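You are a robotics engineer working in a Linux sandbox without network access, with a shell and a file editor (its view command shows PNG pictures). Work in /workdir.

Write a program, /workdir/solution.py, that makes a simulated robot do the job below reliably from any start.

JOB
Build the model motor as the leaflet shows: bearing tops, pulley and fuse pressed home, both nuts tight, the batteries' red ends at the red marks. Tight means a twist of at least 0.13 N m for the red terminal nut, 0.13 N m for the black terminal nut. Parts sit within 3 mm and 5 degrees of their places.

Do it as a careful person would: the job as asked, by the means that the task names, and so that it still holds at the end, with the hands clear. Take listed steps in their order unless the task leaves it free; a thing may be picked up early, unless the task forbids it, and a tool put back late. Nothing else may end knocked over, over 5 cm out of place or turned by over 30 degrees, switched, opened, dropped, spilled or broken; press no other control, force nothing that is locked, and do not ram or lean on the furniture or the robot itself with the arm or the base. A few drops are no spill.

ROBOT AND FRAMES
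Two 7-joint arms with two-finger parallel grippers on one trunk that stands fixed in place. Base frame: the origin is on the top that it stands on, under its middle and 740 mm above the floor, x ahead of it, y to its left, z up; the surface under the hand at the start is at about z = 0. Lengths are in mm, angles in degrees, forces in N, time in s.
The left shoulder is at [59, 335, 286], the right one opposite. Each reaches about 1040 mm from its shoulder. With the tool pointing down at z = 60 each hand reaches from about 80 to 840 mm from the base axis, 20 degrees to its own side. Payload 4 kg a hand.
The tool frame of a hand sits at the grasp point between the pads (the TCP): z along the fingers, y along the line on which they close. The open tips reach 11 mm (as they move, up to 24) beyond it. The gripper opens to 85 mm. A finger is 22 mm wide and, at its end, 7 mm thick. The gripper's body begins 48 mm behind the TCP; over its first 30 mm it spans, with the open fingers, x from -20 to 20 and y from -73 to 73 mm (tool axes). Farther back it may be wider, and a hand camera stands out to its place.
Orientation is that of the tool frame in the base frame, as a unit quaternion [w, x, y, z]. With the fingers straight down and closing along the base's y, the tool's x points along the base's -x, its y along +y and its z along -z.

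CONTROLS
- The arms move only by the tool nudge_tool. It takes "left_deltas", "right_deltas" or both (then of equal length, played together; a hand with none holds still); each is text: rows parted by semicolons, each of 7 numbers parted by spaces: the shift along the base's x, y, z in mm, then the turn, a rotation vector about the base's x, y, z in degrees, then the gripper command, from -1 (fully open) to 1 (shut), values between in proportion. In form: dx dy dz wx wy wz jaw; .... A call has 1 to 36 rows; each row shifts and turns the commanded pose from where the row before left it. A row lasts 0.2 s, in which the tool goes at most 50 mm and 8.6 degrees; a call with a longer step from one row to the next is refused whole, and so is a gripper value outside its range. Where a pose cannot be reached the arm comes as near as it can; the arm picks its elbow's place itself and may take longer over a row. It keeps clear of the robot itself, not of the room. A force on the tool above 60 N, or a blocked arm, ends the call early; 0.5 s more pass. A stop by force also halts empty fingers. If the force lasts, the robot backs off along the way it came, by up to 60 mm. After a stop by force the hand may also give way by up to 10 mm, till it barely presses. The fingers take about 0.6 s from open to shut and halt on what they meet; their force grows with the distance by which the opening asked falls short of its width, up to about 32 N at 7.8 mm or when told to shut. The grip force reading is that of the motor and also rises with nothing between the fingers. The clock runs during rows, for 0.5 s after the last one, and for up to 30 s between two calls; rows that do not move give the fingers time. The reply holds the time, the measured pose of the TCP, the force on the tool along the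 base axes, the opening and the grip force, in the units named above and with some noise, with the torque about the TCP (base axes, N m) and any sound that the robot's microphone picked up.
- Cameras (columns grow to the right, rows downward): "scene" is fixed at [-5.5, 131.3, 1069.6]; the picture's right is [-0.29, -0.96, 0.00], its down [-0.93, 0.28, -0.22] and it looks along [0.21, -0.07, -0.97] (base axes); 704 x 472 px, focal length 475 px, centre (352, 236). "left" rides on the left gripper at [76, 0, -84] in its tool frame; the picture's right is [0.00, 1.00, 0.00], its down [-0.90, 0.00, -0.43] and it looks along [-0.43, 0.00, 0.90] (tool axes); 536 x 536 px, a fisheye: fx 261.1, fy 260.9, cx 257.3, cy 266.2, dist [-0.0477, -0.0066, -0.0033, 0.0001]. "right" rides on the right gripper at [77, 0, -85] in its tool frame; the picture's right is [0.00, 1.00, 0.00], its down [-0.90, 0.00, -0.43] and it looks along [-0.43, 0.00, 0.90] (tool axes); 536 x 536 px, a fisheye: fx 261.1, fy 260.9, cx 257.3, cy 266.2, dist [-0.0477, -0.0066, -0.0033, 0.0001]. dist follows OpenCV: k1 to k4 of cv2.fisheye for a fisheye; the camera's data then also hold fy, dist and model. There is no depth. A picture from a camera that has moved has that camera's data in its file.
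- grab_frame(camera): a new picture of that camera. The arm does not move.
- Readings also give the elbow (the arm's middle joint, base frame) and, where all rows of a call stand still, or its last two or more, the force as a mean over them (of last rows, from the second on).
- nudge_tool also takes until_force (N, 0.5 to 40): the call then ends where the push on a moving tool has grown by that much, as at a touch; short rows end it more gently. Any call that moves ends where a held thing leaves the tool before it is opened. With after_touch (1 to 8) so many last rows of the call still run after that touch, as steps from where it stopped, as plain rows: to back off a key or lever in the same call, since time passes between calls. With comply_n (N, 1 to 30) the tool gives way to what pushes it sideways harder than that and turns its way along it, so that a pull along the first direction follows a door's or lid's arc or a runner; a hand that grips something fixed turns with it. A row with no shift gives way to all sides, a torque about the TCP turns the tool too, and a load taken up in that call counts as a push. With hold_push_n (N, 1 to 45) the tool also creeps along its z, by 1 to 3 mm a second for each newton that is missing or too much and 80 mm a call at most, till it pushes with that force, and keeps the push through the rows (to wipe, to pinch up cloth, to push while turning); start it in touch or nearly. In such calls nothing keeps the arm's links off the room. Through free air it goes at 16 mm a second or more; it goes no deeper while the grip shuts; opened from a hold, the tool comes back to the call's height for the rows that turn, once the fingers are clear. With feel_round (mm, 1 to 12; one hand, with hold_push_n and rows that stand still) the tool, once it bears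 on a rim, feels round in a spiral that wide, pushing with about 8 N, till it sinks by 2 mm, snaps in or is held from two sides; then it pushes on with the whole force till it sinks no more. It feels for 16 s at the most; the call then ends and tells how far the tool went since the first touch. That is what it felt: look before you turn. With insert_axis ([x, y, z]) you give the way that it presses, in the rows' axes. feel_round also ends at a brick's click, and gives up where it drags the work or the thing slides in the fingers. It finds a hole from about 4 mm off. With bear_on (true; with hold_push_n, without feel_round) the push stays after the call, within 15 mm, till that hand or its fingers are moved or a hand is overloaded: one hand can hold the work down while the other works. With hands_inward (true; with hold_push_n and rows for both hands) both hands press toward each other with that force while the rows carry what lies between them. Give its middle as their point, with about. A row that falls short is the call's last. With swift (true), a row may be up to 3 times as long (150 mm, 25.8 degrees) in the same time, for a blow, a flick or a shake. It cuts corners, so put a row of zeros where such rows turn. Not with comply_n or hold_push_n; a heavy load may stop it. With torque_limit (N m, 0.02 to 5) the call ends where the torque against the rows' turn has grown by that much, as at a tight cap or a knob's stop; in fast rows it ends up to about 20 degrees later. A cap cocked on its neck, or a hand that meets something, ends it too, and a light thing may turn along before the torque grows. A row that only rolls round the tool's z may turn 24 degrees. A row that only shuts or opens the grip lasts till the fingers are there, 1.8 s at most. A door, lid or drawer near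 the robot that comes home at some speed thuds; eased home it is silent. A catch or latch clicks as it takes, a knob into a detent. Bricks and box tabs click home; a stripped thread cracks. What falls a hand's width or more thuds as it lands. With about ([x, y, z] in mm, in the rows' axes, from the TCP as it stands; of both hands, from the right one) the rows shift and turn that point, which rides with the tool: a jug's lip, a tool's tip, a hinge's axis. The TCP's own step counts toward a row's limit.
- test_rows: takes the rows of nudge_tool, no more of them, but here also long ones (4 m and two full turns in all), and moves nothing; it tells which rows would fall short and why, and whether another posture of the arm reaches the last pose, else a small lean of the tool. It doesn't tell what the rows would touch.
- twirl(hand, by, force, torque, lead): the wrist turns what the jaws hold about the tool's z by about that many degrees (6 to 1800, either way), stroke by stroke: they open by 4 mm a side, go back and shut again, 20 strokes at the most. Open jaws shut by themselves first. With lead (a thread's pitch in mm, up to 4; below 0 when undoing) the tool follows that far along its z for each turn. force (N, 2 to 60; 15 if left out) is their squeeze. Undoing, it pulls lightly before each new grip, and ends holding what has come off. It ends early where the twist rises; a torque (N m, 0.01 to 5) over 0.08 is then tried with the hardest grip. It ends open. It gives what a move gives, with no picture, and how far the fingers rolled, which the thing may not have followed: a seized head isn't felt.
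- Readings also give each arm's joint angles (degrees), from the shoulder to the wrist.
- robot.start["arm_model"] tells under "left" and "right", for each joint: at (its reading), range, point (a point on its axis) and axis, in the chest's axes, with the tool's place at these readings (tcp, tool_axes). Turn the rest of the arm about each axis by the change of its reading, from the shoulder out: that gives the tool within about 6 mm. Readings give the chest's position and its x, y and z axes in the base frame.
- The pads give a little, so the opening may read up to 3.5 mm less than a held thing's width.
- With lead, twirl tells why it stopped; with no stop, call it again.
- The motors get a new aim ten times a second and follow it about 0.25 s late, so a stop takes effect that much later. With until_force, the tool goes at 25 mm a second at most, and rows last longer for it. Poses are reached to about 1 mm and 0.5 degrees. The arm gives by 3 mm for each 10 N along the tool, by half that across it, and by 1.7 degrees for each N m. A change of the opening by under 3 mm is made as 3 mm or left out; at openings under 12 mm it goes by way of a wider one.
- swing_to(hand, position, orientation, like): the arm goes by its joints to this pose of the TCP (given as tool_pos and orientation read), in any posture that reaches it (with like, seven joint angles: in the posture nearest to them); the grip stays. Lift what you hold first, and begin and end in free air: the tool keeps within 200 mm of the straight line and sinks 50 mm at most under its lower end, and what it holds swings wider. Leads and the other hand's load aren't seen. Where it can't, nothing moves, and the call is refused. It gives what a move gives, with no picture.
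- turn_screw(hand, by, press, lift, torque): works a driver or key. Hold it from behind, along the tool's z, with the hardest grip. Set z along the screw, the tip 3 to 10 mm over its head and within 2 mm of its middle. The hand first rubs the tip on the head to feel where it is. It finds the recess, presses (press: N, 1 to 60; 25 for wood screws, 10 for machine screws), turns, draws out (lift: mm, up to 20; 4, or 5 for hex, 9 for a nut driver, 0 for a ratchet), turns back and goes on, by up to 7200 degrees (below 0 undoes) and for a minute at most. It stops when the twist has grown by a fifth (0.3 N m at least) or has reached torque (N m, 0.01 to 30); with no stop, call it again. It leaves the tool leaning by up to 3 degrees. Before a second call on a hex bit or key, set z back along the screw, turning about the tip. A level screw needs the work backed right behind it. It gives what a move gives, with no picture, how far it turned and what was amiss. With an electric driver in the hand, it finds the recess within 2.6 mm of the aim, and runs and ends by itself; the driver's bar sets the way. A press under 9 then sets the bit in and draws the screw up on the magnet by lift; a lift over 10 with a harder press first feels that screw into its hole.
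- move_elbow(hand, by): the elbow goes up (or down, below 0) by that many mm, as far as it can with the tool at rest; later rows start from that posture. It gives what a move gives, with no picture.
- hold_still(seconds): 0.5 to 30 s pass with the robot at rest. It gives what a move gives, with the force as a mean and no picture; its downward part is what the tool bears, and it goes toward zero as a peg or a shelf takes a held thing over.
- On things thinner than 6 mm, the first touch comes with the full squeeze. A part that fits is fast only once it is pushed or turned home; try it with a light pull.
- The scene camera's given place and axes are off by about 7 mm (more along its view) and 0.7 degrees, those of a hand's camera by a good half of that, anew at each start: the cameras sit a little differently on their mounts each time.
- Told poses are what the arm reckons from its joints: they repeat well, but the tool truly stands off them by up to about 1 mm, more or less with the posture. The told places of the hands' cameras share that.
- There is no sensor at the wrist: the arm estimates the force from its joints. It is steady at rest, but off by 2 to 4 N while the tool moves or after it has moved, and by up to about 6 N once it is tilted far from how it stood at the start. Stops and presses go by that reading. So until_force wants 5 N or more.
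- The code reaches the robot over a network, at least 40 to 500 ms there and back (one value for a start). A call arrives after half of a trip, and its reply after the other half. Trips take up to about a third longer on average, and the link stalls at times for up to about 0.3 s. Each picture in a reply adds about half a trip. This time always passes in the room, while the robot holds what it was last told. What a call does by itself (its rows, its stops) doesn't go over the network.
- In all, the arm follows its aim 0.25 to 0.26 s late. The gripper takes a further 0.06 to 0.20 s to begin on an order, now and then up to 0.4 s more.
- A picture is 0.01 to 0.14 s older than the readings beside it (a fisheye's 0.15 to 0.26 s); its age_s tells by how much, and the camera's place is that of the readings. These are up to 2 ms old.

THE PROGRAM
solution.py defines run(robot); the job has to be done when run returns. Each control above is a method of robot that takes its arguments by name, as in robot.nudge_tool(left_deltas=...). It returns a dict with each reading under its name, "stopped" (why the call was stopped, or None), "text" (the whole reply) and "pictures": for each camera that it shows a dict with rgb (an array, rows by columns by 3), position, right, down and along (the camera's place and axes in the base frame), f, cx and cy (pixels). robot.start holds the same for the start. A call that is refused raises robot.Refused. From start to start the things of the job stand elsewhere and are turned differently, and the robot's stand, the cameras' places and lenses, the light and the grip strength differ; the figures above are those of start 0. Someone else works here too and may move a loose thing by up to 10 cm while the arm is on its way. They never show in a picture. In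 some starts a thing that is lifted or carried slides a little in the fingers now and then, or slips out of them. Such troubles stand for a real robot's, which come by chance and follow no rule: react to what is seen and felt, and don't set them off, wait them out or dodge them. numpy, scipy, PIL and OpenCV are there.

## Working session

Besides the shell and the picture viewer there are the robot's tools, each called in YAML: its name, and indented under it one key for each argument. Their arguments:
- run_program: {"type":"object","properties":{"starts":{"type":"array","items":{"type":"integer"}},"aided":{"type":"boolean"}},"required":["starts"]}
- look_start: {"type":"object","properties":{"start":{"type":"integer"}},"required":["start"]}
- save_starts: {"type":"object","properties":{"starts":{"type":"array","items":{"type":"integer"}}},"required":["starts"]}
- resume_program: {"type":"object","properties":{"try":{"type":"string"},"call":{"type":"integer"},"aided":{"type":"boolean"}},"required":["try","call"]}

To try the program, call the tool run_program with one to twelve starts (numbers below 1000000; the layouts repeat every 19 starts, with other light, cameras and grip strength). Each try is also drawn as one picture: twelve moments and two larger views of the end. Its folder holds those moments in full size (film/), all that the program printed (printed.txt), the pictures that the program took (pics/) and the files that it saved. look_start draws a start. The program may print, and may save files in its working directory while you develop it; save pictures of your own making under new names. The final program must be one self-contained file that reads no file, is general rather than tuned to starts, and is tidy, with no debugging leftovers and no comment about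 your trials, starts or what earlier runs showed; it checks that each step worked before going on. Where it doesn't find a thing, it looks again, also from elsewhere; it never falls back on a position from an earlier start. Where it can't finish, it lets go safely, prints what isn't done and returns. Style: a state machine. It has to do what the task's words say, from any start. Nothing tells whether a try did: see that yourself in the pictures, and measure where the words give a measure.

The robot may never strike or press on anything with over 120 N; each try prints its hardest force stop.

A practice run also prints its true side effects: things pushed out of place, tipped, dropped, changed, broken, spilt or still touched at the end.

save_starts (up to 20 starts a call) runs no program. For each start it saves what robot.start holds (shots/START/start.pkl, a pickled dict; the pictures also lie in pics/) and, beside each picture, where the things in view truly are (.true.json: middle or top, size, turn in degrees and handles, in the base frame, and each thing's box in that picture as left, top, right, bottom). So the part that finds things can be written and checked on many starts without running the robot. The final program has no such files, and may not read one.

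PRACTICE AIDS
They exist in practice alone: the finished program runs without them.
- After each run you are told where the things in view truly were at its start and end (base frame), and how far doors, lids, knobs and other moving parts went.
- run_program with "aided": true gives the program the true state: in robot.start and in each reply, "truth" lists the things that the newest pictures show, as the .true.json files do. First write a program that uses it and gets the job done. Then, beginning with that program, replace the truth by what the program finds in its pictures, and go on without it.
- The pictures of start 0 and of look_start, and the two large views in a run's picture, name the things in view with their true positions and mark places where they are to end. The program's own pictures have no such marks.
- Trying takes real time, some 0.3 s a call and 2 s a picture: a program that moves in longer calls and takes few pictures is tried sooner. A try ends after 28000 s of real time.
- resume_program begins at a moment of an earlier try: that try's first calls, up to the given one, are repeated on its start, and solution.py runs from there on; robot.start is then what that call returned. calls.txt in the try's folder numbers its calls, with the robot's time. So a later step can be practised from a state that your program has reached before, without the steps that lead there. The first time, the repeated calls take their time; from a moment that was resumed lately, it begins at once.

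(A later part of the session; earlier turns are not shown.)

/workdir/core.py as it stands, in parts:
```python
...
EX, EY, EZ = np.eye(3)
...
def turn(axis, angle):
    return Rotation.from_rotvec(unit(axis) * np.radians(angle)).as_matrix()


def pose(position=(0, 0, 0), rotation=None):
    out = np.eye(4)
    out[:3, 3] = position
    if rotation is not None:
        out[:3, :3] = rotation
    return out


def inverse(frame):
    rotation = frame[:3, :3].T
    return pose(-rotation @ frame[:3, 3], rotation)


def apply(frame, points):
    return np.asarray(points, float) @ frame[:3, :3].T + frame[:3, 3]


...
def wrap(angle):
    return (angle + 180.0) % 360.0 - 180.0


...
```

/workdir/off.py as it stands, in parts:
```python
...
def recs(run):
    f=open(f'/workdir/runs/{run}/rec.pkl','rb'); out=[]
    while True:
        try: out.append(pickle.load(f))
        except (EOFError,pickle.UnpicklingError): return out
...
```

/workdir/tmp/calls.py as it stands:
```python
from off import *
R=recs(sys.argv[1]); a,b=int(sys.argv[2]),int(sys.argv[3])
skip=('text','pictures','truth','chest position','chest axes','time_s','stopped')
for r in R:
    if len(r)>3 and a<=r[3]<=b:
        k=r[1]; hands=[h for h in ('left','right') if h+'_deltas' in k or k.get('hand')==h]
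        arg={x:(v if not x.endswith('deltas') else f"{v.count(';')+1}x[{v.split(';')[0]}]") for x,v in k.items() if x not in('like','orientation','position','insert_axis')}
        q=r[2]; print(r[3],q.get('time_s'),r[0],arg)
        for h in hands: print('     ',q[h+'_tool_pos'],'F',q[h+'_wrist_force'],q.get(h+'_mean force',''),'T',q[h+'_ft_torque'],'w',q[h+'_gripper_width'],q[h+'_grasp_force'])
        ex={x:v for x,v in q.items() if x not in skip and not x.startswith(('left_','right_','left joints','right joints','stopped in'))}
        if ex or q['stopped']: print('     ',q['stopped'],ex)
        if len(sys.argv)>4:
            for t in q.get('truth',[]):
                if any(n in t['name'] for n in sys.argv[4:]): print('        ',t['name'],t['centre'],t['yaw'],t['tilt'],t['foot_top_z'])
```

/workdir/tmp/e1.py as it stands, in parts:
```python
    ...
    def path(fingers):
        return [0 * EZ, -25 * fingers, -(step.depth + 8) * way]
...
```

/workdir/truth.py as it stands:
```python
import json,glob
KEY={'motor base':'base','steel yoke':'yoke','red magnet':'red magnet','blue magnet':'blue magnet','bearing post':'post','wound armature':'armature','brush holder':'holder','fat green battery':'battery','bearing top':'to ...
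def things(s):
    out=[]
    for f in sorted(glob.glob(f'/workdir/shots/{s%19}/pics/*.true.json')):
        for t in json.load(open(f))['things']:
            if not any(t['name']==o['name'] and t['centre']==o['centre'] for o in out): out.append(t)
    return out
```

```bash
cd /workdir && cat > tmp/ft.py <<'E'
from off import *
for d in sorted(glob.glob('runs/02[123]_*')):
    run=os.path.basename(d); R=recs(run); seen=[]; base=None; names=set()
    for x in R:
        if len(x)<4: continue
        for t in x[2].get('truth',[]) or []:
            if t['name']=='motor base': base=t
            if 'fuse' in t['name'] and base is not None and t['centre'][2]>20:
                p=apply(inverse(pose((*base['centre'][:2],0),turn(EZ,base['yaw']))),t['centre']); seen.append((x[3],np.round(p,1).tolist(),round(wrap(t['yaw']-base['yaw'])),t['tilt'],t.get('size')))
    print(run,len(seen),seen[-2:])
E
./py tmp/ft.py
```

```text
021_start19 0 []
021_start20 0 []
021_start21 0 []
021_start22 15 [(812, [58.8, -60.1, 130.0], -180, 8, [19.0, 6.0, 20.0]), (813, [58.8, -60.1, 24.0], -180, 8, [19.0, 6.0, 20.0])]
021_start25 0 []
021_start33 0 []
022_start20 0 []
022_start21 0 []
022_start22 0 []
022_start25 0 []
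022_start34 0 []
022_start35 0 []
022_start36 0 []
022_start37 0 []
023_start39 62 [(891, [56.3, -52.7, 25.0], -180, 2, [19.0, 6.0, 20.0]), (892, [56.3, -52.7, 25.0], -180, 2, [19.0, 6.0, 20.0])]
023_start40 17 [(1171, [55.9, -51.5, 25.0], 2, 0, [19.0, 6.0, 20.0]), (1172, [55.9, -51.5, 25.0], 2, 0, [19.0, 6.0, 20.0])]
023_start42 0 []
023_start43 0 []
023_start45 0 []
023_start46 0 []
023_start47 0 []
023_start48 0 []
```

```bash
cd /workdir && cat > tmp/ft2.py <<'E'
from off import *
run='023_start39'; R=recs(run); base=None; last=None
for x in R:
    if len(x)<4: continue
    for t in x[2].get('truth',[]) or []:
        if t['name']=='motor base': base=t
        if 'fuse' in t['name']:
            p=apply(inverse(pose((*base['centre'][:2],0),turn(EZ,base['yaw']))),t['centre']); s=(np.round(p,1).tolist(),round(wrap(t['yaw']-base['yaw'])),t['tilt'])
            if s!=last or x[0]=='grab_frame': print(x[3],x[0],s,t['centre'],t.get('box'))
            last=s
E
./py tmp/ft2.py | cut -c1-150 | head -30; ./py tmp/calls.py 023_start39 772 783 | cut -c1-200; ls runs/023_start39/ck | awk -F_ '$1>755 && $1<800' | paste -sd' '; tail -3 runs/023_start39/calls.txt
```

```text
25 grab_frame ([-104.9, -368.0, 8.0], -60, 90) [455.0, 376.0, 8.0] None
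30 grab_frame ([-104.9, -368.0, 8.0], -60, 90) [455.0, 376.0, 8.0] None
41 grab_frame ([-104.9, -368.0, 8.0], -60, 90) [455.0, 376.0, 8.0] None
46 grab_frame ([-104.9, -368.0, 8.0], -60, 90) [455.0, 376.0, 8.0] None
52 grab_frame ([-104.9, -368.0, 8.0], -60, 90) [455.0, 376.0, 8.0] None
62 grab_frame ([-104.9, -368.0, 8.0], -60, 90) [455.0, 376.0, 8.0] None
67 grab_frame ([-104.9, -368.0, 8.0], -60, 90) [455.0, 376.0, 8.0] None
72 grab_frame ([-104.9, -368.0, 8.0], -60, 90) [455.0, 376.0, 8.0] None
88 grab_frame ([-104.9, -368.0, 8.0], -60, 90) [455.0, 376.0, 8.0] None
94 grab_frame ([-104.9, -368.0, 8.0], -60, 90) [455.0, 376.0, 8.0] None
100 grab_frame ([-104.9, -368.0, 8.0], -60, 90) [455.0, 376.0, 8.0] None
108 grab_frame ([-104.9, -368.0, 8.0], -60, 90) [455.0, 376.0, 8.0] None
337 grab_frame ([-103.9, -367.8, 8.0], -60, 90) [455.0, 376.0, 8.0] None
349 grab_frame ([-103.9, -367.8, 8.0], -60, 90) [455.0, 376.0, 8.0] None
364 grab_frame ([-103.9, -367.8, 8.0], -60, 90) [455.0, 376.0, 8.0] None
374 grab_frame ([-103.9, -367.8, 8.0], -60, 90) [455.0, 376.0, 8.0] None
396 grab_frame ([-103.9, -367.8, 8.0], -60, 90) [455.0, 376.0, 8.0] None
399 grab_frame ([-103.9, -367.8, 8.0], -60, 90) [455.0, 376.0, 8.0] None
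403 grab_frame ([-103.9, -367.8, 8.0], -60, 90) [455.0, 376.0, 8.0] None
406 grab_frame ([-103.9, -367.8, 8.0], -60, 90) [455.0, 376.0, 8.0] None
414 grab_frame ([-103.9, -367.8, 8.0], -60, 90) [455.0, 376.0, 8.0] None
417 grab_frame ([-103.9, -367.8, 8.0], -60, 90) [455.0, 376.0, 8.0] None
749 grab_frame ([-160.4, -109.9, 3.0], 57, 90) [450.0, 112.0, 3.0] None
756 grab_frame ([-160.4, -109.9, 3.0], 57, 90) [450.0, 112.0, 3.0] None
762 nudge_tool ([-160.6, -108.9, 3.0], 57, 90) [450.0, 111.0, 3.0] None
764 grab_frame ([-160.6, -108.9, 3.0], 57, 90) [450.0, 111.0, 3.0] None
765 nudge_tool ([-159.6, -108.7, 28.0], 57, 90) [449.0, 111.0, 28.0] None
766 nudge_tool ([-159.6, -108.7, 116.0], 57, 90) [449.0, 111.0, 116.0] None
767 swing_to ([-53.9, -68.9, 141.0], 114, 56) [337.0, 96.0, 141.0] None
768 swing_to ([55.1, -51.9, 125.0], -180, 0) [227.0, 104.0, 125.0] None
772 1996.5 hold_still {'seconds': 0.5}
773 None grab_frame {'camera': 'right'}
      None {'taken': ''}
774 1998.5 nudge_tool {'right_deltas': '3x[0.072 -0.049 -1.590 -0.028 -0.062 0.026 1.000]'}
      [230.9, 125.2, 51.9] F [-3.0, 0.3, 0.1]  T [-0.15, -0.57, 0.28] w 18.8 35.6
775 2000.5 nudge_tool {'right_deltas': '9x[-0.037 -0.018 -1.366 0.009 -0.026 -0.005 1.000]', 'until_force': 6.0}
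      [231.0, 125.7, 49.0] F [-3.4, 1.4, 3.3]  T [-0.23, -0.51, 0.27] w 18.8 35.7
      stopped in row 7 (right hand): the force on the tool changed by as much as was asked; the commanded pose now lies on the row's line, as far along as the tool got {}
776 2001.8 hold_still {'seconds': 0.5}
777 None grab_frame {'camera': 'right'}
      None {'taken': ''}
778 2006.8 nudge_tool {'right_deltas': '3x[0.000 0.000 0.000 0.000 0.000 0.000 1.000]', 'hold_push_n': 28.0, 'feel_round': 2.5}
      [231.5, 127.7, 39.4] F [-4.1, 0.2, 2.6] [-3.45, 0.54, 16.11] T [-0.06, -0.5, 0.33] w 18.8 35.6
      stopped in row 3 (right hand): it sank and bears again, or is held from two sides; the commanded pose is now the measured one {'the right tool went since the first touch': [0.6, 2.1, -9.3], 'hea
779 2008.1 hold_still {'seconds': 0.5}
780 None grab_frame {'camera': 'right'}
      None {'taken': ''}
781 2009.9 nudge_tool {'right_deltas': '1x[0.000 0.000 0.000 0.000 0.000 0.000 0.393]'}
      [231.6, 127.5, 38.3] F [-4.5, -1.4, 1.4] [-4.27, -0.94, 1.94] T [0.16, -0.7, 0.41] w 26.0 0.1
782 2011.2 nudge_tool {'right_deltas': '4x[1.059 4.361 4.350 0.000 0.000 0.000 0.393]'}
      [233.7, 134.2, 45.5] F [-3.1, -1.6, 0.2]  T [0.05, -0.58, 0.04] w 26.0 0.1
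      None {'right hand out of reach, approached as far as the arm can': 'row 2 (row 2: joint 6 at its end (1 is at the shoulder); short by 4.0 mm and 1.0 degrees)'}
783 2012.3 nudge_tool {'right_deltas': '4x[0.000 0.000 23.655 0.000 0.000 0.000 0.393]'}
      [233.2, 132.9, 59.2] F [-3.2, 0.7, -0.7]  T [-0.23, -0.36, 0.24] w 26.0 0.2
      None {'right hand out of reach, approached as far as the arm can': 'row 1 (row 1: joint 6 at its end (1 is at the shoulder); short by 9.0 mm and 0.0 degrees)'}
0756_143.pkl 0765_144.pkl 0771_145.pkl 0782_146.pkl 0795_147.pkl 0795_148.pkl
910 2301.3 s hold_still
911 2301.6 s grab_frame
912 2308.8 s swing_to
```

```bash
cd /workdir && python build.py && wc -l src/*.py core.py && cat solution.py && cat dev.py && cat build.py
```

```text
2504 lines
   100 src/a_geom.py
    97 src/b_kin.py
   225 src/c_shape.py
   264 src/d_view.py
   204 src/e_kit.py
   245 src/f_search.py
   187 src/g_arm.py
   186 src/h_room.py
   258 src/i_bench.py
   212 src/j_grasp.py
   523 src/k_job.py
  2504 core.py
  5005 total
import sys; sys.path.insert(0,'/workdir'); import dev
def run(robot): dev.main(robot)
import sys,pickle,time,json,os,glob,traceback,io,zlib
import numpy as np
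class Rec:
    """robot wrapper that records every call"""
    def __init__(s,robot,n=0):
        s._r=robot; s.start=robot.start; s.Refused=robot.Refused; s.n=n; s.f=open('log.txt','w'); s.rec=open('rec.pkl','wb'); s.t0=time.time(); s.last=robot.start
        pickle.dump(('start',{},robot.start),s.rec)
    def log(s,*a):
        with np.printoptions(suppress=True,precision=2,legacy='1.25'): print(f'[{s.n} {time.time()-s.t0:.0f}s]',*a,file=s.f,flush=True)
    def __getattr__(s,name):
        if name.startswith('_'): raise AttributeError(name)
        def f(**k):
            try: r=getattr(s._r,name)(**k)
            except s.Refused as e:
                s.log('REFUSED',name,e); pickle.dump((name,k,('refused',str(e))),s.rec); raise
            s.n+=1
            q=r
            if r.get('pictures'): q=dict(r,pictures={c:dict(p,rgb=None) for c,p in r['pictures'].items()})
            pickle.dump((name,k,q,s.n),s.rec); s.rec.flush(); s.last=r
            return r
        return f
def kinds():
    import core
    return {k.name:k for k in vars(core).values() if isinstance(k,core.Kind)}
class Pk(pickle.Pickler):
    def persistent_id(s,o):
        import core
        if isinstance(o,Rec): return ('robot',)
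        if isinstance(o,core.Kind): return ('kind',o.name)
        if isinstance(o,core.Step): return ('step',o.name)
        if isinstance(o,core.View): return ('view',o.file,o.lens,o.blockers[0][1],o.width)
def view_from(file,lens,tool,width):
    import core,cv2
    p=json.load(open(file.replace('.png','.json'))); p['rgb']=cv2.imread(file)[:,:,::-1]
    v=core.View(p,lens,[(core.hand_shape(width),tool,1.0)]); v.file=file; v.width=width; return v
class Un(pickle.Unpickler):
    def persistent_load(s,p):
        import core
        if p[0]=='robot': return s.robot
        if p[0]=='kind': return kinds()[p[1]]
        if p[0]=='step': return core.STEP[p[1]]
        if p[1] not in s.cache: s.cache[p[1]]=view_from(*p[1:])
        return s.cache[p[1]]
def load(run,call,robot=None):
    u=Un(open(sorted(glob.glob(f'/workdir/runs/{run}/ck/{call:04d}_*.pkl'))[0],'rb')); u.robot=robot; u.cache={}; job,name=u.load()
    if not hasattr(job.room,'unreached'): job.room.unreached={a:np.zeros((0,7)) for a in job.arms}
    return job,name
def nearest(r,kind,point):
    from truth import KEY
    name={'bearing post':'post','brush holder':'holder','bearing top':'top'}.get(kind.name,kind.name)
    ts=[t for t in r.last.get('truth',[]) if KEY.get(t['name'])==name]
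    return min(ts,key=lambda t:np.linalg.norm(point-t['centre']),default=None)
def main(robot,resume=None,state=None,hook=None):
    import core
    r=Rec(robot,resume[1] if resume else 0); os.makedirs('ck',exist_ok=True); os.makedirs('v',exist_ok=True); count=[0]
    look=core.Arm.look
    def look2(arm):
        import cv2
        v=look(arm); v.width=round(arm.width); v.file=os.path.abspath(f'v/{r.n:04d}.png'); p=r.last['pictures'][arm.name]
        cv2.imwrite(v.file,np.ascontiguousarray(p['rgb'][:,:,::-1])); json.dump({k:np.asarray(x).tolist() for k,x in p.items() if k!='rgb'},open(v.file.replace('.png','.json'),'w')); return v
    core.Arm.look=look2
    def trace(*a):
        if a[0]=='state':
            job,st=a[1:]; count[0]+=1
            Pk(open(f'ck/{r.n:04d}_{count[0]:03d}.pkl','wb')).dump((job,st.__name__)); r.log('==',st.__name__,job.step and job.step.name)
            if hook: hook(job,st,r)
        elif a[0]=='read':
            if a[1].get('heard'): r.log('HEARD',a[1]['heard'])
        elif a[0]=='part':
            t=nearest(r,a[1].kind,a[1].middle)
            if t: r.log('  T part err',np.round(a[1].middle-t['centre'],1),'tilt',t['tilt'],round(core.slope(a[1].frame[:3,2])))
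        elif a[0]=='inhand':
            job=a[1]; arm=job.plan.arm; k=job.part.kind; m=core.apply(job.held,k.shape.middle); t=nearest(r,k,core.apply(arm.tool,m))
            if t: r.log('  T inhand',np.round(core.apply(core.inverse(arm.tool),t['centre'])-m,1),'tilt',t['tilt'],round(core.slope((arm.tool@job.held)[:3,2])))
        elif a[0]=='aim': pass
        else: r.log(*a)
    core.trace=trace
    try:
        if resume:
            job,name=load(*resume,r)
            for arm in job.arms: arm.read(robot.start) if arm.name+'_tool_pos' in robot.start else None
            st=state(job,r) if state else getattr(job,name)
        else: job=core.Job(r); st=job.survey
        job.run(st)
    except StopIteration: r.log('stopped by hook')
    except Exception: r.log(traceback.format_exc()); print('EXCEPTION')
def records(run):
    f=open(glob.glob(f'/workdir/runs/{run}*/rec.pkl')[0],'rb'); out=[]
    while True:
        try: out.append(pickle.load(f))
        except (EOFError,pickle.UnpicklingError): return out
import glob,re,sys
def text(): return ''.join(open(f).read() for f in sorted(glob.glob('/workdir/src/*.py')))
def final(): return re.sub(r'(?m)^ *trace\(.*\n','',text())
if __name__=='__main__':
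    t=text()+'\n\ndef trace(*a): pass\n'
    if t!=open('/workdir/core.py').read(): open('/workdir/core.py','w').write(t)
    print(len(t.splitlines()),'lines')
```

```bash
cd /workdir && cat src/k_job.py | head -520
```

```text
# ---------------------------------------------------------------------------
# The job: a state machine whose states are methods that return the next state
# ---------------------------------------------------------------------------

SURVEYS = [
    [(340, 130), (130, 150), (320, 360), (340, -130), (130, -150), (320, -360), (330, -590), (150, -530)],
    [(430, 270), (230, 260), (160, 480), (400, 0), (430, -270), (220, -270), (230, -470), (430, -500)],
    [(520, 350), (330, 520), (60, 200), (150, 0), (60, -200), (520, -350), (250, -740), (500, -680)],
]
ATTEMPTS, LANDED, THIN = 10, 1.7, 8.0


class Job:
    def __init__(self, robot):
        self.sounds = []
        self.arms = [Arm(robot, name, self.sounds) for name in ("left", "right")]
        self.room = Room(self.arms)
        self.bench = Bench(self.room)
        self.fast, self.failures, self.hints = set(), Counter(), []
        self.step = self.part = self.plan = self.held = self.last_seen = self.spot = None
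        self.sights, self.regrasps = [], Counter()

    def run(self, state):
        while state is not None:
            trace('state', self, state)
            try:
                state = state()
            except Trouble as trouble:
                name = self.step.name if self.step else "looking"
                print(f"{name}: {trouble}")
                trace('TROUBLE', trouble)
                self.failures[name] += 1
                state = self.recover if self.failures[name] < ATTEMPTS else self.finish

    def is_done(self, step):
        return step.name in self.bench.built and (step.finish is None or step.name in self.fast)

    # Finding the kit

    def survey(self):
        """Map the table, find the base, and calibrate both hand cameras on it."""
        bench = self.bench
        bench.views = []
        for places in SURVEYS:
            bench.sweep(places)
            self.room.measure(bench.views)
            if bench.find_base(bench.views):
                break
        else:
            raise Trouble("the base is not to be seen")
        for arm in sorted(self.arms, key=self.room.is_parked):
            bench.calibrate(arm)
        bench.sweep([p for p in SURVEYS[0] if all(np.hypot(*(v.eye[:2] - p)) > 110 for v in bench.views)])
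        self.room.measure(bench.views)
        bench.seek()
        bench.map_ground()
        return self.take_stock

    def take_stock(self):
        """Make sure of every loose part, looking near the hints and then all over for missing ones."""
        bench = self.bench
        places = [hint[:2] + by for hint in self.hints for by in ((0, 0), (-50, 50), (40, -60))]
        places += [place for survey in SURVEYS[1:] + SURVEYS[:1] for place in survey]
        for _ in range(50):
            trace('stock', [(p.kind.name, round(p.score, 2), np.round(p.middle)) for p in bench.loose if p.score < SURE], [k.name for k in bench.missing()])
            doubtful = [part for part in bench.loose if part.score < SURE]
            if doubtful:
                bench.examine(doubtful[0])
            elif bench.missing() and places:
                bench.sweep(places[:3], 220)
                places = places[3:]
            else:
                break
            bench.seek(on_base=self.step is not None)
        self.hints, bench.views = [], []
        return self.choose

    # Taking a part

    def choose(self):
        """Take the next step of the leaflet, and the loose part that suits it best."""
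        if "pop" in self.sounds:
            self.fast -= {step.name for step in STEPS if step.finish != "tighten"}
        self.sounds.clear()
        self.step = next((step for step in STEPS if not self.is_done(step)), None)
        if self.step is None:
            return self.inspect
        if self.step.name in self.bench.built:
            return getattr(self, self.step.finish)
        if self.bench.is_pinned(self.step):
            return self.finish
        parts = [part for part in self.bench.loose if part.kind is self.step.kind]
        if not parts:
            self.failures[self.step.name] += 1
            self.bench.decoys = [decoy for decoy in self.bench.decoys if decoy.misses >= 2]
            raise Trouble("the part has not been found")
        plans = [(plan_carry(part.kind, pick_station(self.bench, part), seat_station(self.bench, self.step, part),
                             self.arms), part) for part in parts]
        self.plan, self.part = min(plans, key=lambda p: (p[0].cost if p[0] else 99) + 3 * p[1].misses
                                   - 200 * self.bench.on_base(p[1].middle))
        return self.sight

    def sight(self):
        """Look at the part from above with the hand that is to take it; if there is none yet, from three sides."""
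        bench, part, plan, view = self.bench, self.part, self.plan, None
        if plan is not None:
            yaw = heading((plan.pick.frame @ plan.grasp)[:3, 1]) - 90
            rotations = [downward(yaw + a, lean) for a in (0, 30, -30) for lean in (12, 0)]
            view = bench.look_at(part.middle, 165, [plan.arm], rotations)
        self.sights = [view]
        if view is None:
            view = bench.look_at(part.middle, 165, rotations=[downward(yaw, 12) for yaw in range(0, 360, 30)])
            self.sights = bench.look_twice(part.middle, earlier=filter(None, [view]))
        self.refind()
        return self.prepare

    def refind(self):
        bench, part = self.bench, self.part
        floor, others = PLATE + 2 if bench.on_base(part.middle) else FLOOR, bench.blockers(part)
        found = identify(part.kind, self.sights, part.middle, floor, others, part.frame, part.trust)
        trace('refind', found and (round(found.score, 2), np.round(found.middle, 1), np.round(gap(part.kind.nearest(found.frame, part.frame), part.frame), 1), round(part.kind.foot(found.frame), 1)))
        if found is None or found.score < 0.4:
            bench.loose.remove(part)
            bench.decoys.append(part)
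            self.hints = [part.middle]
            raise Trouble("the part is not where it was")
        part.frame = part.kind.nearest(steady(part.kind, self.sights, found.frame, others), part.frame)
        trace('part', part)

    def prepare(self):
        """Plan the carry: straight to the seat, or first to a spot where the part can be taken better."""
        bench, part, step = self.bench, self.part, self.step
        source = pick_station(bench, part, bench.clutter(self.sights[0], part.middle))
        toll = 0.8 + self.regrasps[step.name]
        if toll > ATTEMPTS:
            raise Trouble("no grasp is good enough")
        self.plan, direct = plan_route(bench, part, source, seat_station(bench, step, part), toll)
        if self.plan is None:
            part.bumps = NOTHING
            raise Trouble("there is no way to take the part")
        self.spot = None if direct else self.plan.place
        trace('plan', self.plan.arm.name, round(self.plan.cost, 2), round(self.plan.width, 1), round(self.plan.pick.opening), [round(slope(-(s.frame @ self.plan.grasp)[:3, 2])) for s in (self.plan.pick, self.plan.place)], np.round(self.plan.grasp[:3, 3], 1), '' if direct else 'STAGE')
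        return self.approach

    def approach(self):
        """Hover over the part and measure it from there; plan again if it lies otherwise."""
        part, plan, arm = self.part, self.plan, self.plan.arm
        self.room.rise(arm)
        arm.open_to(FULL_OPENING if plan.pick.opening > 60 else 60)
        self.room.travel(arm, backed(plan.pick.frame @ plan.grasp, HOVER), plan.pick.joints)
        self.sights.append(arm.look())
        self.refind()
        distance, angle = gap(part.kind.nearest(part.frame, plan.pick.frame), plan.pick.frame)
        if max(distance / 3.5, angle / 8) < len(self.sights) / 2:
            return self.pick
        if len(self.sights) > 5:
            raise Trouble("the pictures do not agree on how the part lies")
        return self.prepare

    def pick(self):
        """Lower the fingers round the part and close them on it."""
        part, plan, arm = self.part, self.plan, self.plan.arm
        frame = part.kind.nearest(part.frame, plan.pick.frame)
        tool = frame @ plan.grasp
        arm.open_to(plan.pick.opening)
        arm.slide(backed(tool, 30))
        if arm.probe(tool, 3.0) or np.ptp(part.cloud[:, 2]) < THIN and arm.probe(shifted(tool, -9 * EZ), 0.8):
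            trace('touched', np.round(apply(inverse(tool), arm.tool[:3, 3]), 1), overlap(arm.tool, plan.width, part.cloud), arm.lowest(arm.tool))
            if min(overlap(arm.tool, plan.width, part.cloud), part.cloud[:, 2].max() - arm.lowest(arm.tool)) < 3.2:
                part.bumps = np.vstack([part.bumps, apply(arm.tool, finger_ends(plan.pick.opening))])
                arm.slide(backed(arm.tool, HOVER), 8)
                raise Trouble("a finger met something on its way down")
            arm.nudge([np.r_[EZ, 0, 0, 0]])
        arm.open_to(0)
        trace('closed', arm.width, plan.width, np.round(apply(inverse(tool), arm.tool[:3, 3]), 1))
        if not plan.width - 4 < arm.width < plan.width + 2:
            self.miss()
        self.held = self.measure_grasp(frame)
        self.bench.loose.remove(part)
        self.hints = [part.middle]
        arm.load = apply(self.held, corners(part.kind.shape.low, part.kind.shape.high))
        trace('inhand', self)
        arm.slide(shifted(arm.tool, 25 * EZ), 6)
        return self.carry if self.spot is None else self.set_down

    def measure_grasp(self, frame):
        """How a part that lay at a frame sits in the hand, from a picture taken before it is lifted."""
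        arm, kind = self.plan.arm, self.part.kind
        held, view = inverse(arm.tool) @ frame, arm.look()
        held[1, 3] = inverse(self.plan.grasp)[1, 3]
        found = max((fit(kind.shape, arm.tool @ held, [view], (1.2, 0.3, 0.1, 0.3, 0.3, 0.3), widths,
                         basis=arm.tool[:3, :3]) for widths in ((5, 3.5, 2.5, 1.5), (2.5, 2, 1.5))),
                    key=lambda f: f.support)
        trace('grasp', round(found.support, 2), np.round(apply(inverse(arm.tool) @ found.frame, kind.shape.middle) - apply(held, kind.shape.middle), 2))
        if found.support < 0.3 and not self.part.misses:
            self.miss()
        return inverse(arm.tool) @ found.frame if found.support > 0.45 else held

    def miss(self):
        """Let go after a grasp that failed; what is missed twice with empty fingers is no part."""
        part, arm = self.part, self.plan.arm
        part.misses += 1 if arm.width < 3 else 0.1
        if arm.width > self.plan.width + 2:
            part.bumps = np.vstack([part.bumps] + [apply(arm.tool, finger_ends(arm.width, back)) for back in (0, 3)])
        arm.open_to(self.plan.pick.opening)
        arm.slide(backed(arm.tool, HOVER), 8)
        if part.misses >= 2:
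            self.bench.loose.remove(part)
            self.bench.decoys.append(part)
        raise Trouble("the fingers did not close on the part")

    # Carrying it

    def holds(self):
        return self.held is not None and self.plan.arm.width > 2.5

    def check_hold(self, view, way=-EZ, most=13):
        """Make sure that the part is still held, and note how far it has slid that way in the fingers."""
        arm, kind = self.plan.arm, self.part.kind
        self.hints = [self.hints[0], (self.hints[0] + arm.tool[:3, 3]) / 2, arm.tool[:3, 3]]
        if not self.holds():
            raise Trouble("the part has slipped out of the fingers")
        before = arm.tool @ self.held
        slides = np.r_[0, 3:most + 1:2]
        fits = [fit(kind.shape, shifted(before, slide * way), [view], (0.3, 0.3, 1 if slide else 0.3, 0.3, 0.3, 0.3),
                    (2.5, 2, 1.5), self.bench.blockers()) for slide in slides]
        best = fits[np.argmax([f.support for f in fits] * (1 - 0.05 * np.sqrt(slides)))]
        slide = (apply(best.frame, kind.shape.middle) - apply(before, kind.shape.middle)) @ way
        trace('hold', ' '.join(f'{f.support:.2f}' for f in fits), round(slide, 1))
        if best.support > 0.42 and slide > 1.8:
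            self.held = inverse(arm.tool) @ shifted(before, slide * way)
            arm.load = apply(self.held, corners(kind.shape.low, kind.shape.high))
        trace('inhand', self)

    def seated(self):
        """The tool's pose with the held part in its seat."""
        goal, kind = self.bench.goal(self.step), self.step.kind
        if kind.round_axis is not None:
            goal = kind.spun(goal, (self.plan.arm.tool @ self.held)[:3, 1])
        return goal @ inverse(self.held)

    def observe(self):
        """Measure the held part and the base in one picture; tells whether the base is still there."""
        arm = self.plan.arm
        view = arm.look()
        self.check_hold(view)
        return self.bench.track_base([view], [(self.step.kind.shape, arm.tool @ self.held, 1.0)])

    def stand_at(self, station):
        """Where the hand, holding the part as it does, best stands at a station; None if nowhere."""
        arm, grasp = self.plan.arm, inverse(self.held)
        bearing = Bearing(grasp[:3, :3], self.plan.width, grasp[None, :3, 3], np.zeros(1))
        found = station.stands(bearing, [arm], np.inf).get(arm)
        return found and found[1][0]

    def carry(self):
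        """Take the part over its seat and line it up."""
        arm, step, plan = self.plan.arm, self.step, self.plan
        hover = shifted(plan.place.frame @ plan.grasp, -self.bench.way(step) * (step.depth + 7))
        self.room.travel(arm, self.room.raised(arm, hover), plan.place.joints)
        if not self.observe():
            self.bench.regain_base()
            raise Trouble("the base has been moved")
        arm.slide(shifted(self.seated(), -self.bench.way(step) * (step.depth + 8)), 12)
        return self.insert

    def set_down(self):
        """Stand the held part on a free spot, to take it again from there."""
        bench, part, arm = self.bench, self.part, self.plan.arm
        stations = (table_station(bench, part, lying(part.kind, rest, spot), floor) for floor in (0.5, -20)
                    for rest in [part.frame[:3, :3]] + part.kind.stands for spot in bench.free_spots(part, 6))
        stand, self.spot = self.spot or next(filter(None, map(self.stand_at, stations)), None), None
        if stand is None:
            raise Trouble("there is no free spot to set the part down")
        self.regrasps[self.step.name] += 1
        self.room.travel(arm, self.room.raised(arm, stand.frame @ inverse(self.held)), stand.joints)
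        self.check_hold(arm.look())
        tool = stand.frame @ inverse(self.held)
        arm.slide(shifted(tool, 22 * EZ))
        arm.probe(shifted(tool, -4 * EZ))
        part.frame = arm.tool @ self.held
        trace('set', part.kind.foot(part.frame))
        bench.loose.append(Part(part.kind, shifted(part.frame, -part.kind.foot(part.frame) * EZ), trust=1.15))
        self.let_go(stand.opening)
        return self.choose

    def let_go(self, opening):
        arm = self.plan.arm
        arm.open_to(opening)
        arm.load, self.held, self.hints = NOTHING, None, []
        with suppress(Trouble):
            arm.slide(backed(arm.tool, 25), 6)

    # Putting it in place

    def insert(self):
        """Slide the part in, feeling for the opening if it lands on the rim."""
        arm, step, way = self.plan.arm, self.step, self.bench.way(self.step)
        if not self.observe():
            raise Trouble("the base is not to be seen")
        arm.slide(shifted(self.seated(), -way * (step.depth + 3)), 2)
        trace('lined', np.round(arm.tool[:3, 3] - self.seated()[:3, 3] + way * (step.depth + 3), 2))
        self.sounds.clear()
        method = {"pinch": self.thread_on, "tighten": self.start_nut}.get(step.finish, self.lower_in)
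        if not method(arm, way):
            arm.slide(shifted(arm.tool, -way * (step.depth + 8)), 3)
            raise Trouble("the part would not go in")
        if "snap" in self.sounds:
            self.fast.add(step.name)
        self.last_seen = arm.tool @ self.held
        self.bench.built[step.name] = step.seat
        self.let_go(max(self.plan.place.opening, arm.width))
        return self.verify

    def shortfall(self, expected):
        """How far the held part is from its seat; if that is not as expected, it may have slid."""
        arm, way = self.plan.arm, self.bench.way(self.step)
        excess = (self.seated() - arm.tool)[:3, 3] @ way - expected
        if not -3 < excess < LANDED or not self.holds():
            self.check_hold(arm.look(), -EZ * np.sign(excess), abs(excess) + 1)
        trace('short', round((self.seated() - arm.tool)[:3, 3] @ way, 1), 'of', self.step.depth, np.round((arm.tool - self.seated())[:2, 3], 2))
        return (self.seated() - arm.tool)[:3, 3] @ way

    def lower_in(self, arm, way):
        step = self.step
        arm.probe(shifted(self.seated(), way * (-step.drop or 3)), 1.5)
        short = self.shortfall(step.drop)
        for spiral, enough in ((2.5, step.drop + LANDED), (4, max(step.depth - 3.5, step.drop + LANDED))):
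            if short > enough and "snap" not in self.sounds:
                arm.nudge([np.zeros(6)] * 3, hold_push_n=PRESS if step.finish else 8, feel_round=spiral,
                          insert_axis=way.tolist())
                short = self.shortfall(step.drop)
        if "snap" in self.sounds:
            return True
        if not -4 < short < max(min(step.depth - 3, 7), step.drop + LANDED):
            return False
        if step.finish == "press":
            arm.probe(shifted(arm.tool, 24 * way), force=PRESS)
        return True

    def thread_on(self, arm, way):
        """Slide the pulley over the shaft's end with a push too light to move the base."""
        step, bend = self.step, np.zeros(3)
        across = np.array([np.cross(way, EZ), EZ])
        for offset in ((0, 0), (0, 0), (0, 1), (0, -1), (1, 0), (-1, 0), (0, 2), (0, -2), (1.5, 1.5), (-1.5, 1.5),
                       (1.5, -1.5), (-1.5, -1.5)):
            line = shifted(self.seated(), bend + offset @ across)
            arm.slide(shifted(line, -way * (step.depth + 3)), 2)
            arm.probe(shifted(line, -way * step.drop))
            miss = arm.tool[:3, 3] - line[:3, 3]
            trace('short', round(-miss @ way, 1), 'of', step.depth, offset, np.round(across @ miss, 2))
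            if -miss @ way < 5.5:
                return True
            if self.shortfall(0) < step.depth - 2.5:
                bend += offset @ across + miss - way * (miss @ way)
        return False

    def start_nut(self, arm, way):
        """Stand the nut on its stud and give it its first turn; one that finds no thread is upside down."""
        arm.probe(shifted(self.seated(), way))
        short = self.shortfall(self.step.depth)
        if short < 1:
            middle = pose(self.part.kind.shape.middle)
            flip = middle @ pose(rotation=ON_HEAD) @ inverse(middle)
            self.held, self.part.frame = self.held @ flip, self.part.frame @ flip
        if not 1 <= short < self.step.depth + 6:
            return False
        arm.twirl(360)
        return True

    def verify(self):
        """See from two sides, and in doubt from two more, that the step's part is in its seat."""
        bench, step = self.bench, self.step
        part, views = bench.placed(step), []
        top = np.array([*part.middle[:2], part.cloud[:, 2].max()])
        for _ in range(2):
            views = bench.look_twice(top, 160, views, bench.blockers(step)[1:] if top[2] < 50 else None)
            if not bench.track_base(views):
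                bench.regain_base()
            seated, found = bench.check(step, views, self.last_seen, self.is_done(step))
            if seated:
                return self.choose
        del bench.built[step.name]
        self.fast.discard(step.name)
        self.hints = [part.middle]
        if found.support > 0.45:
            bench.loose.append(Part(step.kind, found.frame, SURE))
        raise Trouble("the part is not in its seat")

    # Making it fast

    def bring_hand(self, stances, width):
        """Bring the handiest hand over the best of some tool poses, given in the base's frame."""
        bench, options = self.bench, []
        tools = [bench.base.frame @ stance for stance in stances]
        obstacles = bench.obstacles(tools[0][:3, 3], 230, self.step)
        clear = [min(hand_clearance(shifted(tool, z * EZ), width, obstacles) for z in (0, 15)) for tool in tools]
        for arm in self.arms:
            options += [(cost + self.room.is_parked(arm) / 2 - min(room, 6) / 3, arm, stance, joints)
                        for stance, room, joints, cost in zip(stances, clear, *self.room.postures(arm, tools))
                        if room > 0.5 and np.isfinite(cost)]
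        if not options:
            raise Trouble("no hand can get at the part")
        _, arm, stance, joints = min(options, key=lambda option: option[0])
        self.room.rise(arm)
        arm.open_to(max(width, 60))
        self.room.travel(arm, self.room.raised(arm, bench.base.frame @ stance), joints)
        if not bench.track_base([arm.look()]):
            bench.regain_base()
            raise Trouble("the base has been moved")
        arm.open_to(width)
        self.last_seen = bench.goal(self.step)
        return arm, bench.base.frame @ stance

    def press(self):
        """Press the part home with the tips of the shut fingers."""
        step = self.step
        place = [*self.bench.built[step.name][:2, 3], step.seat[2, 3] + step.kind.shape.high[2] + fingertip(0)]
        arm, tool = self.bring_hand([pose(place, downward(yaw)) for yaw in range(0, 360, 30)], 0)
        arm.slide(shifted(tool, 10 * EZ), 12)
        pressed = arm.probe(shifted(tool, -18 * EZ), force=PRESS)
        trace('pressed', pressed, arm.tool[2, 3] - tool[2, 3])
        arm.slide(shifted(tool, 25 * EZ), 8)
        if not pressed:
            raise Trouble("the fingertips met nothing")
        self.fast.add(step.name)
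        return self.verify

    def pinch(self):
        """Squeeze the pulley home against the end of the commutator, so that the posts bear no load."""
        x, y, _ = apply(self.bench.built["armature"], (46.2 + HUB_SPAN / 2, 0, 0))
        stances = [pose((x, y + side * (PAD_HALF_WIDTH + 5.3), AXIS_Z - 7 + fingertip(HUB_SPAN)), downward(yaw))
                   for side in BOTH for yaw in (90, 270)]
        arm, tool = self.bring_hand(stances, HUB_SPAN + 14)
        outward = unit(np.cross(self.bench.way(self.step), EZ))
        outward *= np.sign(outward @ (tool[:3, 3] - self.last_seen[:3, 3]))
        for aside in (0, 0.8, 1.6):
            arm.slide(shifted(tool, 28 * EZ + aside * outward), 12)
            arm.probe(shifted(tool, aside * outward), 2.0)
            trace('pinch', aside, arm.tool[2, 3] - tool[2, 3], (arm.tool[:3, 3] - tool[:3, 3]) @ outward)
            if arm.tool[2, 3] < tool[2, 3] + 3:
                arm.open_to(HUB_SPAN - 9)
                break
        span = arm.width
        trace('span', span)
        arm.open_to(HUB_SPAN + 14)
        arm.slide(shifted(arm.tool, 35 * EZ), 8)
        if "snap" not in self.sounds and abs(span - HUB_SPAN) > 0.8:
            self.failures[self.step.name] += 1
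        else:
            self.fast.add(self.step.name)
        if self.failures[self.step.name] >= ATTEMPTS:
            raise Trouble("the pulley would not go home")
        return self.verify

    def tighten(self):
        """Run the nut down till it resists, and again to prove that it turns no further."""
        step = self.step
        place = [*step.seat[:2, 3], step.seat[2, 3] + 4.5 + fingertip(18)]
        arm, tool = self.bring_hand([pose(place, downward(yaw)) for yaw in range(0, 360, 30)], 28)
        arm.slide(shifted(tool, 22 * EZ), 12)
        arm.probe(tool, 2.0)
        for _ in range(6 if arm.tool[2, 3] < tool[2, 3] + 4 else 0):
            rolled, resisted = arm.twirl(1800)
            if resisted and rolled < 20:
                self.fast.add(step.name)
                break
        arm.slide(shifted(arm.tool, 30 * EZ), 8)
        if step.name not in self.fast:
            self.failures[step.name] += 2
        if self.failures[step.name] >= ATTEMPTS:
            raise Trouble("the nut would not come tight")
        return self.verify

    # Troubles and the end

    def recover(self):
        """Lift the hands clear; go on with a part that is still held, else take stock again."""
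        if self.held is not None and not self.holds():
            self.plan.arm.load, self.held = NOTHING, None
        for arm in self.arms:
            self.room.rise(arm)
        if not all(arm.calibrated for arm in self.arms):
            return self.survey
        if self.held is None:
            return self.take_stock
        return self.set_down

    def inspect(self):
        """Look the whole motor over; any step that is found amiss is taken up again."""
        bench, views = self.bench, []
        for _ in range(4):
            views += filter(None, [bench.look_at(bench.base.middle, 200, rotations=ALL_ROUND, unlike=views)])
        if not views or not bench.track_base(views):
            bench.regain_base()
            raise Trouble("the base has been moved")
        for step in STEPS:
            self.step, self.last_seen = step, bench.placed(step).frame
            if not bench.check(step, views, self.last_seen, True)[0]:
                self.verify()
        return self.finish

    def finish(self):
        """Let go of anything still held, take the hands away, and say what is not done."""
        with suppress(Trouble):
            if self.holds():
                self.set_down()
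        for arm in self.arms:
            with suppress(Trouble):
                if len(arm.load):
                    arm.probe(shifted(arm.tool, -EZ * (arm.lowest(arm.tool) + 3)), 8)
                    self.let_go(min(self.plan.width + 10, FULL_OPENING))
            with suppress(Trouble):
                self.room.park(arm)
        undone = [step.name for step in STEPS if not self.is_done(step)]
        print("Not done: " + ", ".join(undone) if undone else "The motor is built.")
```

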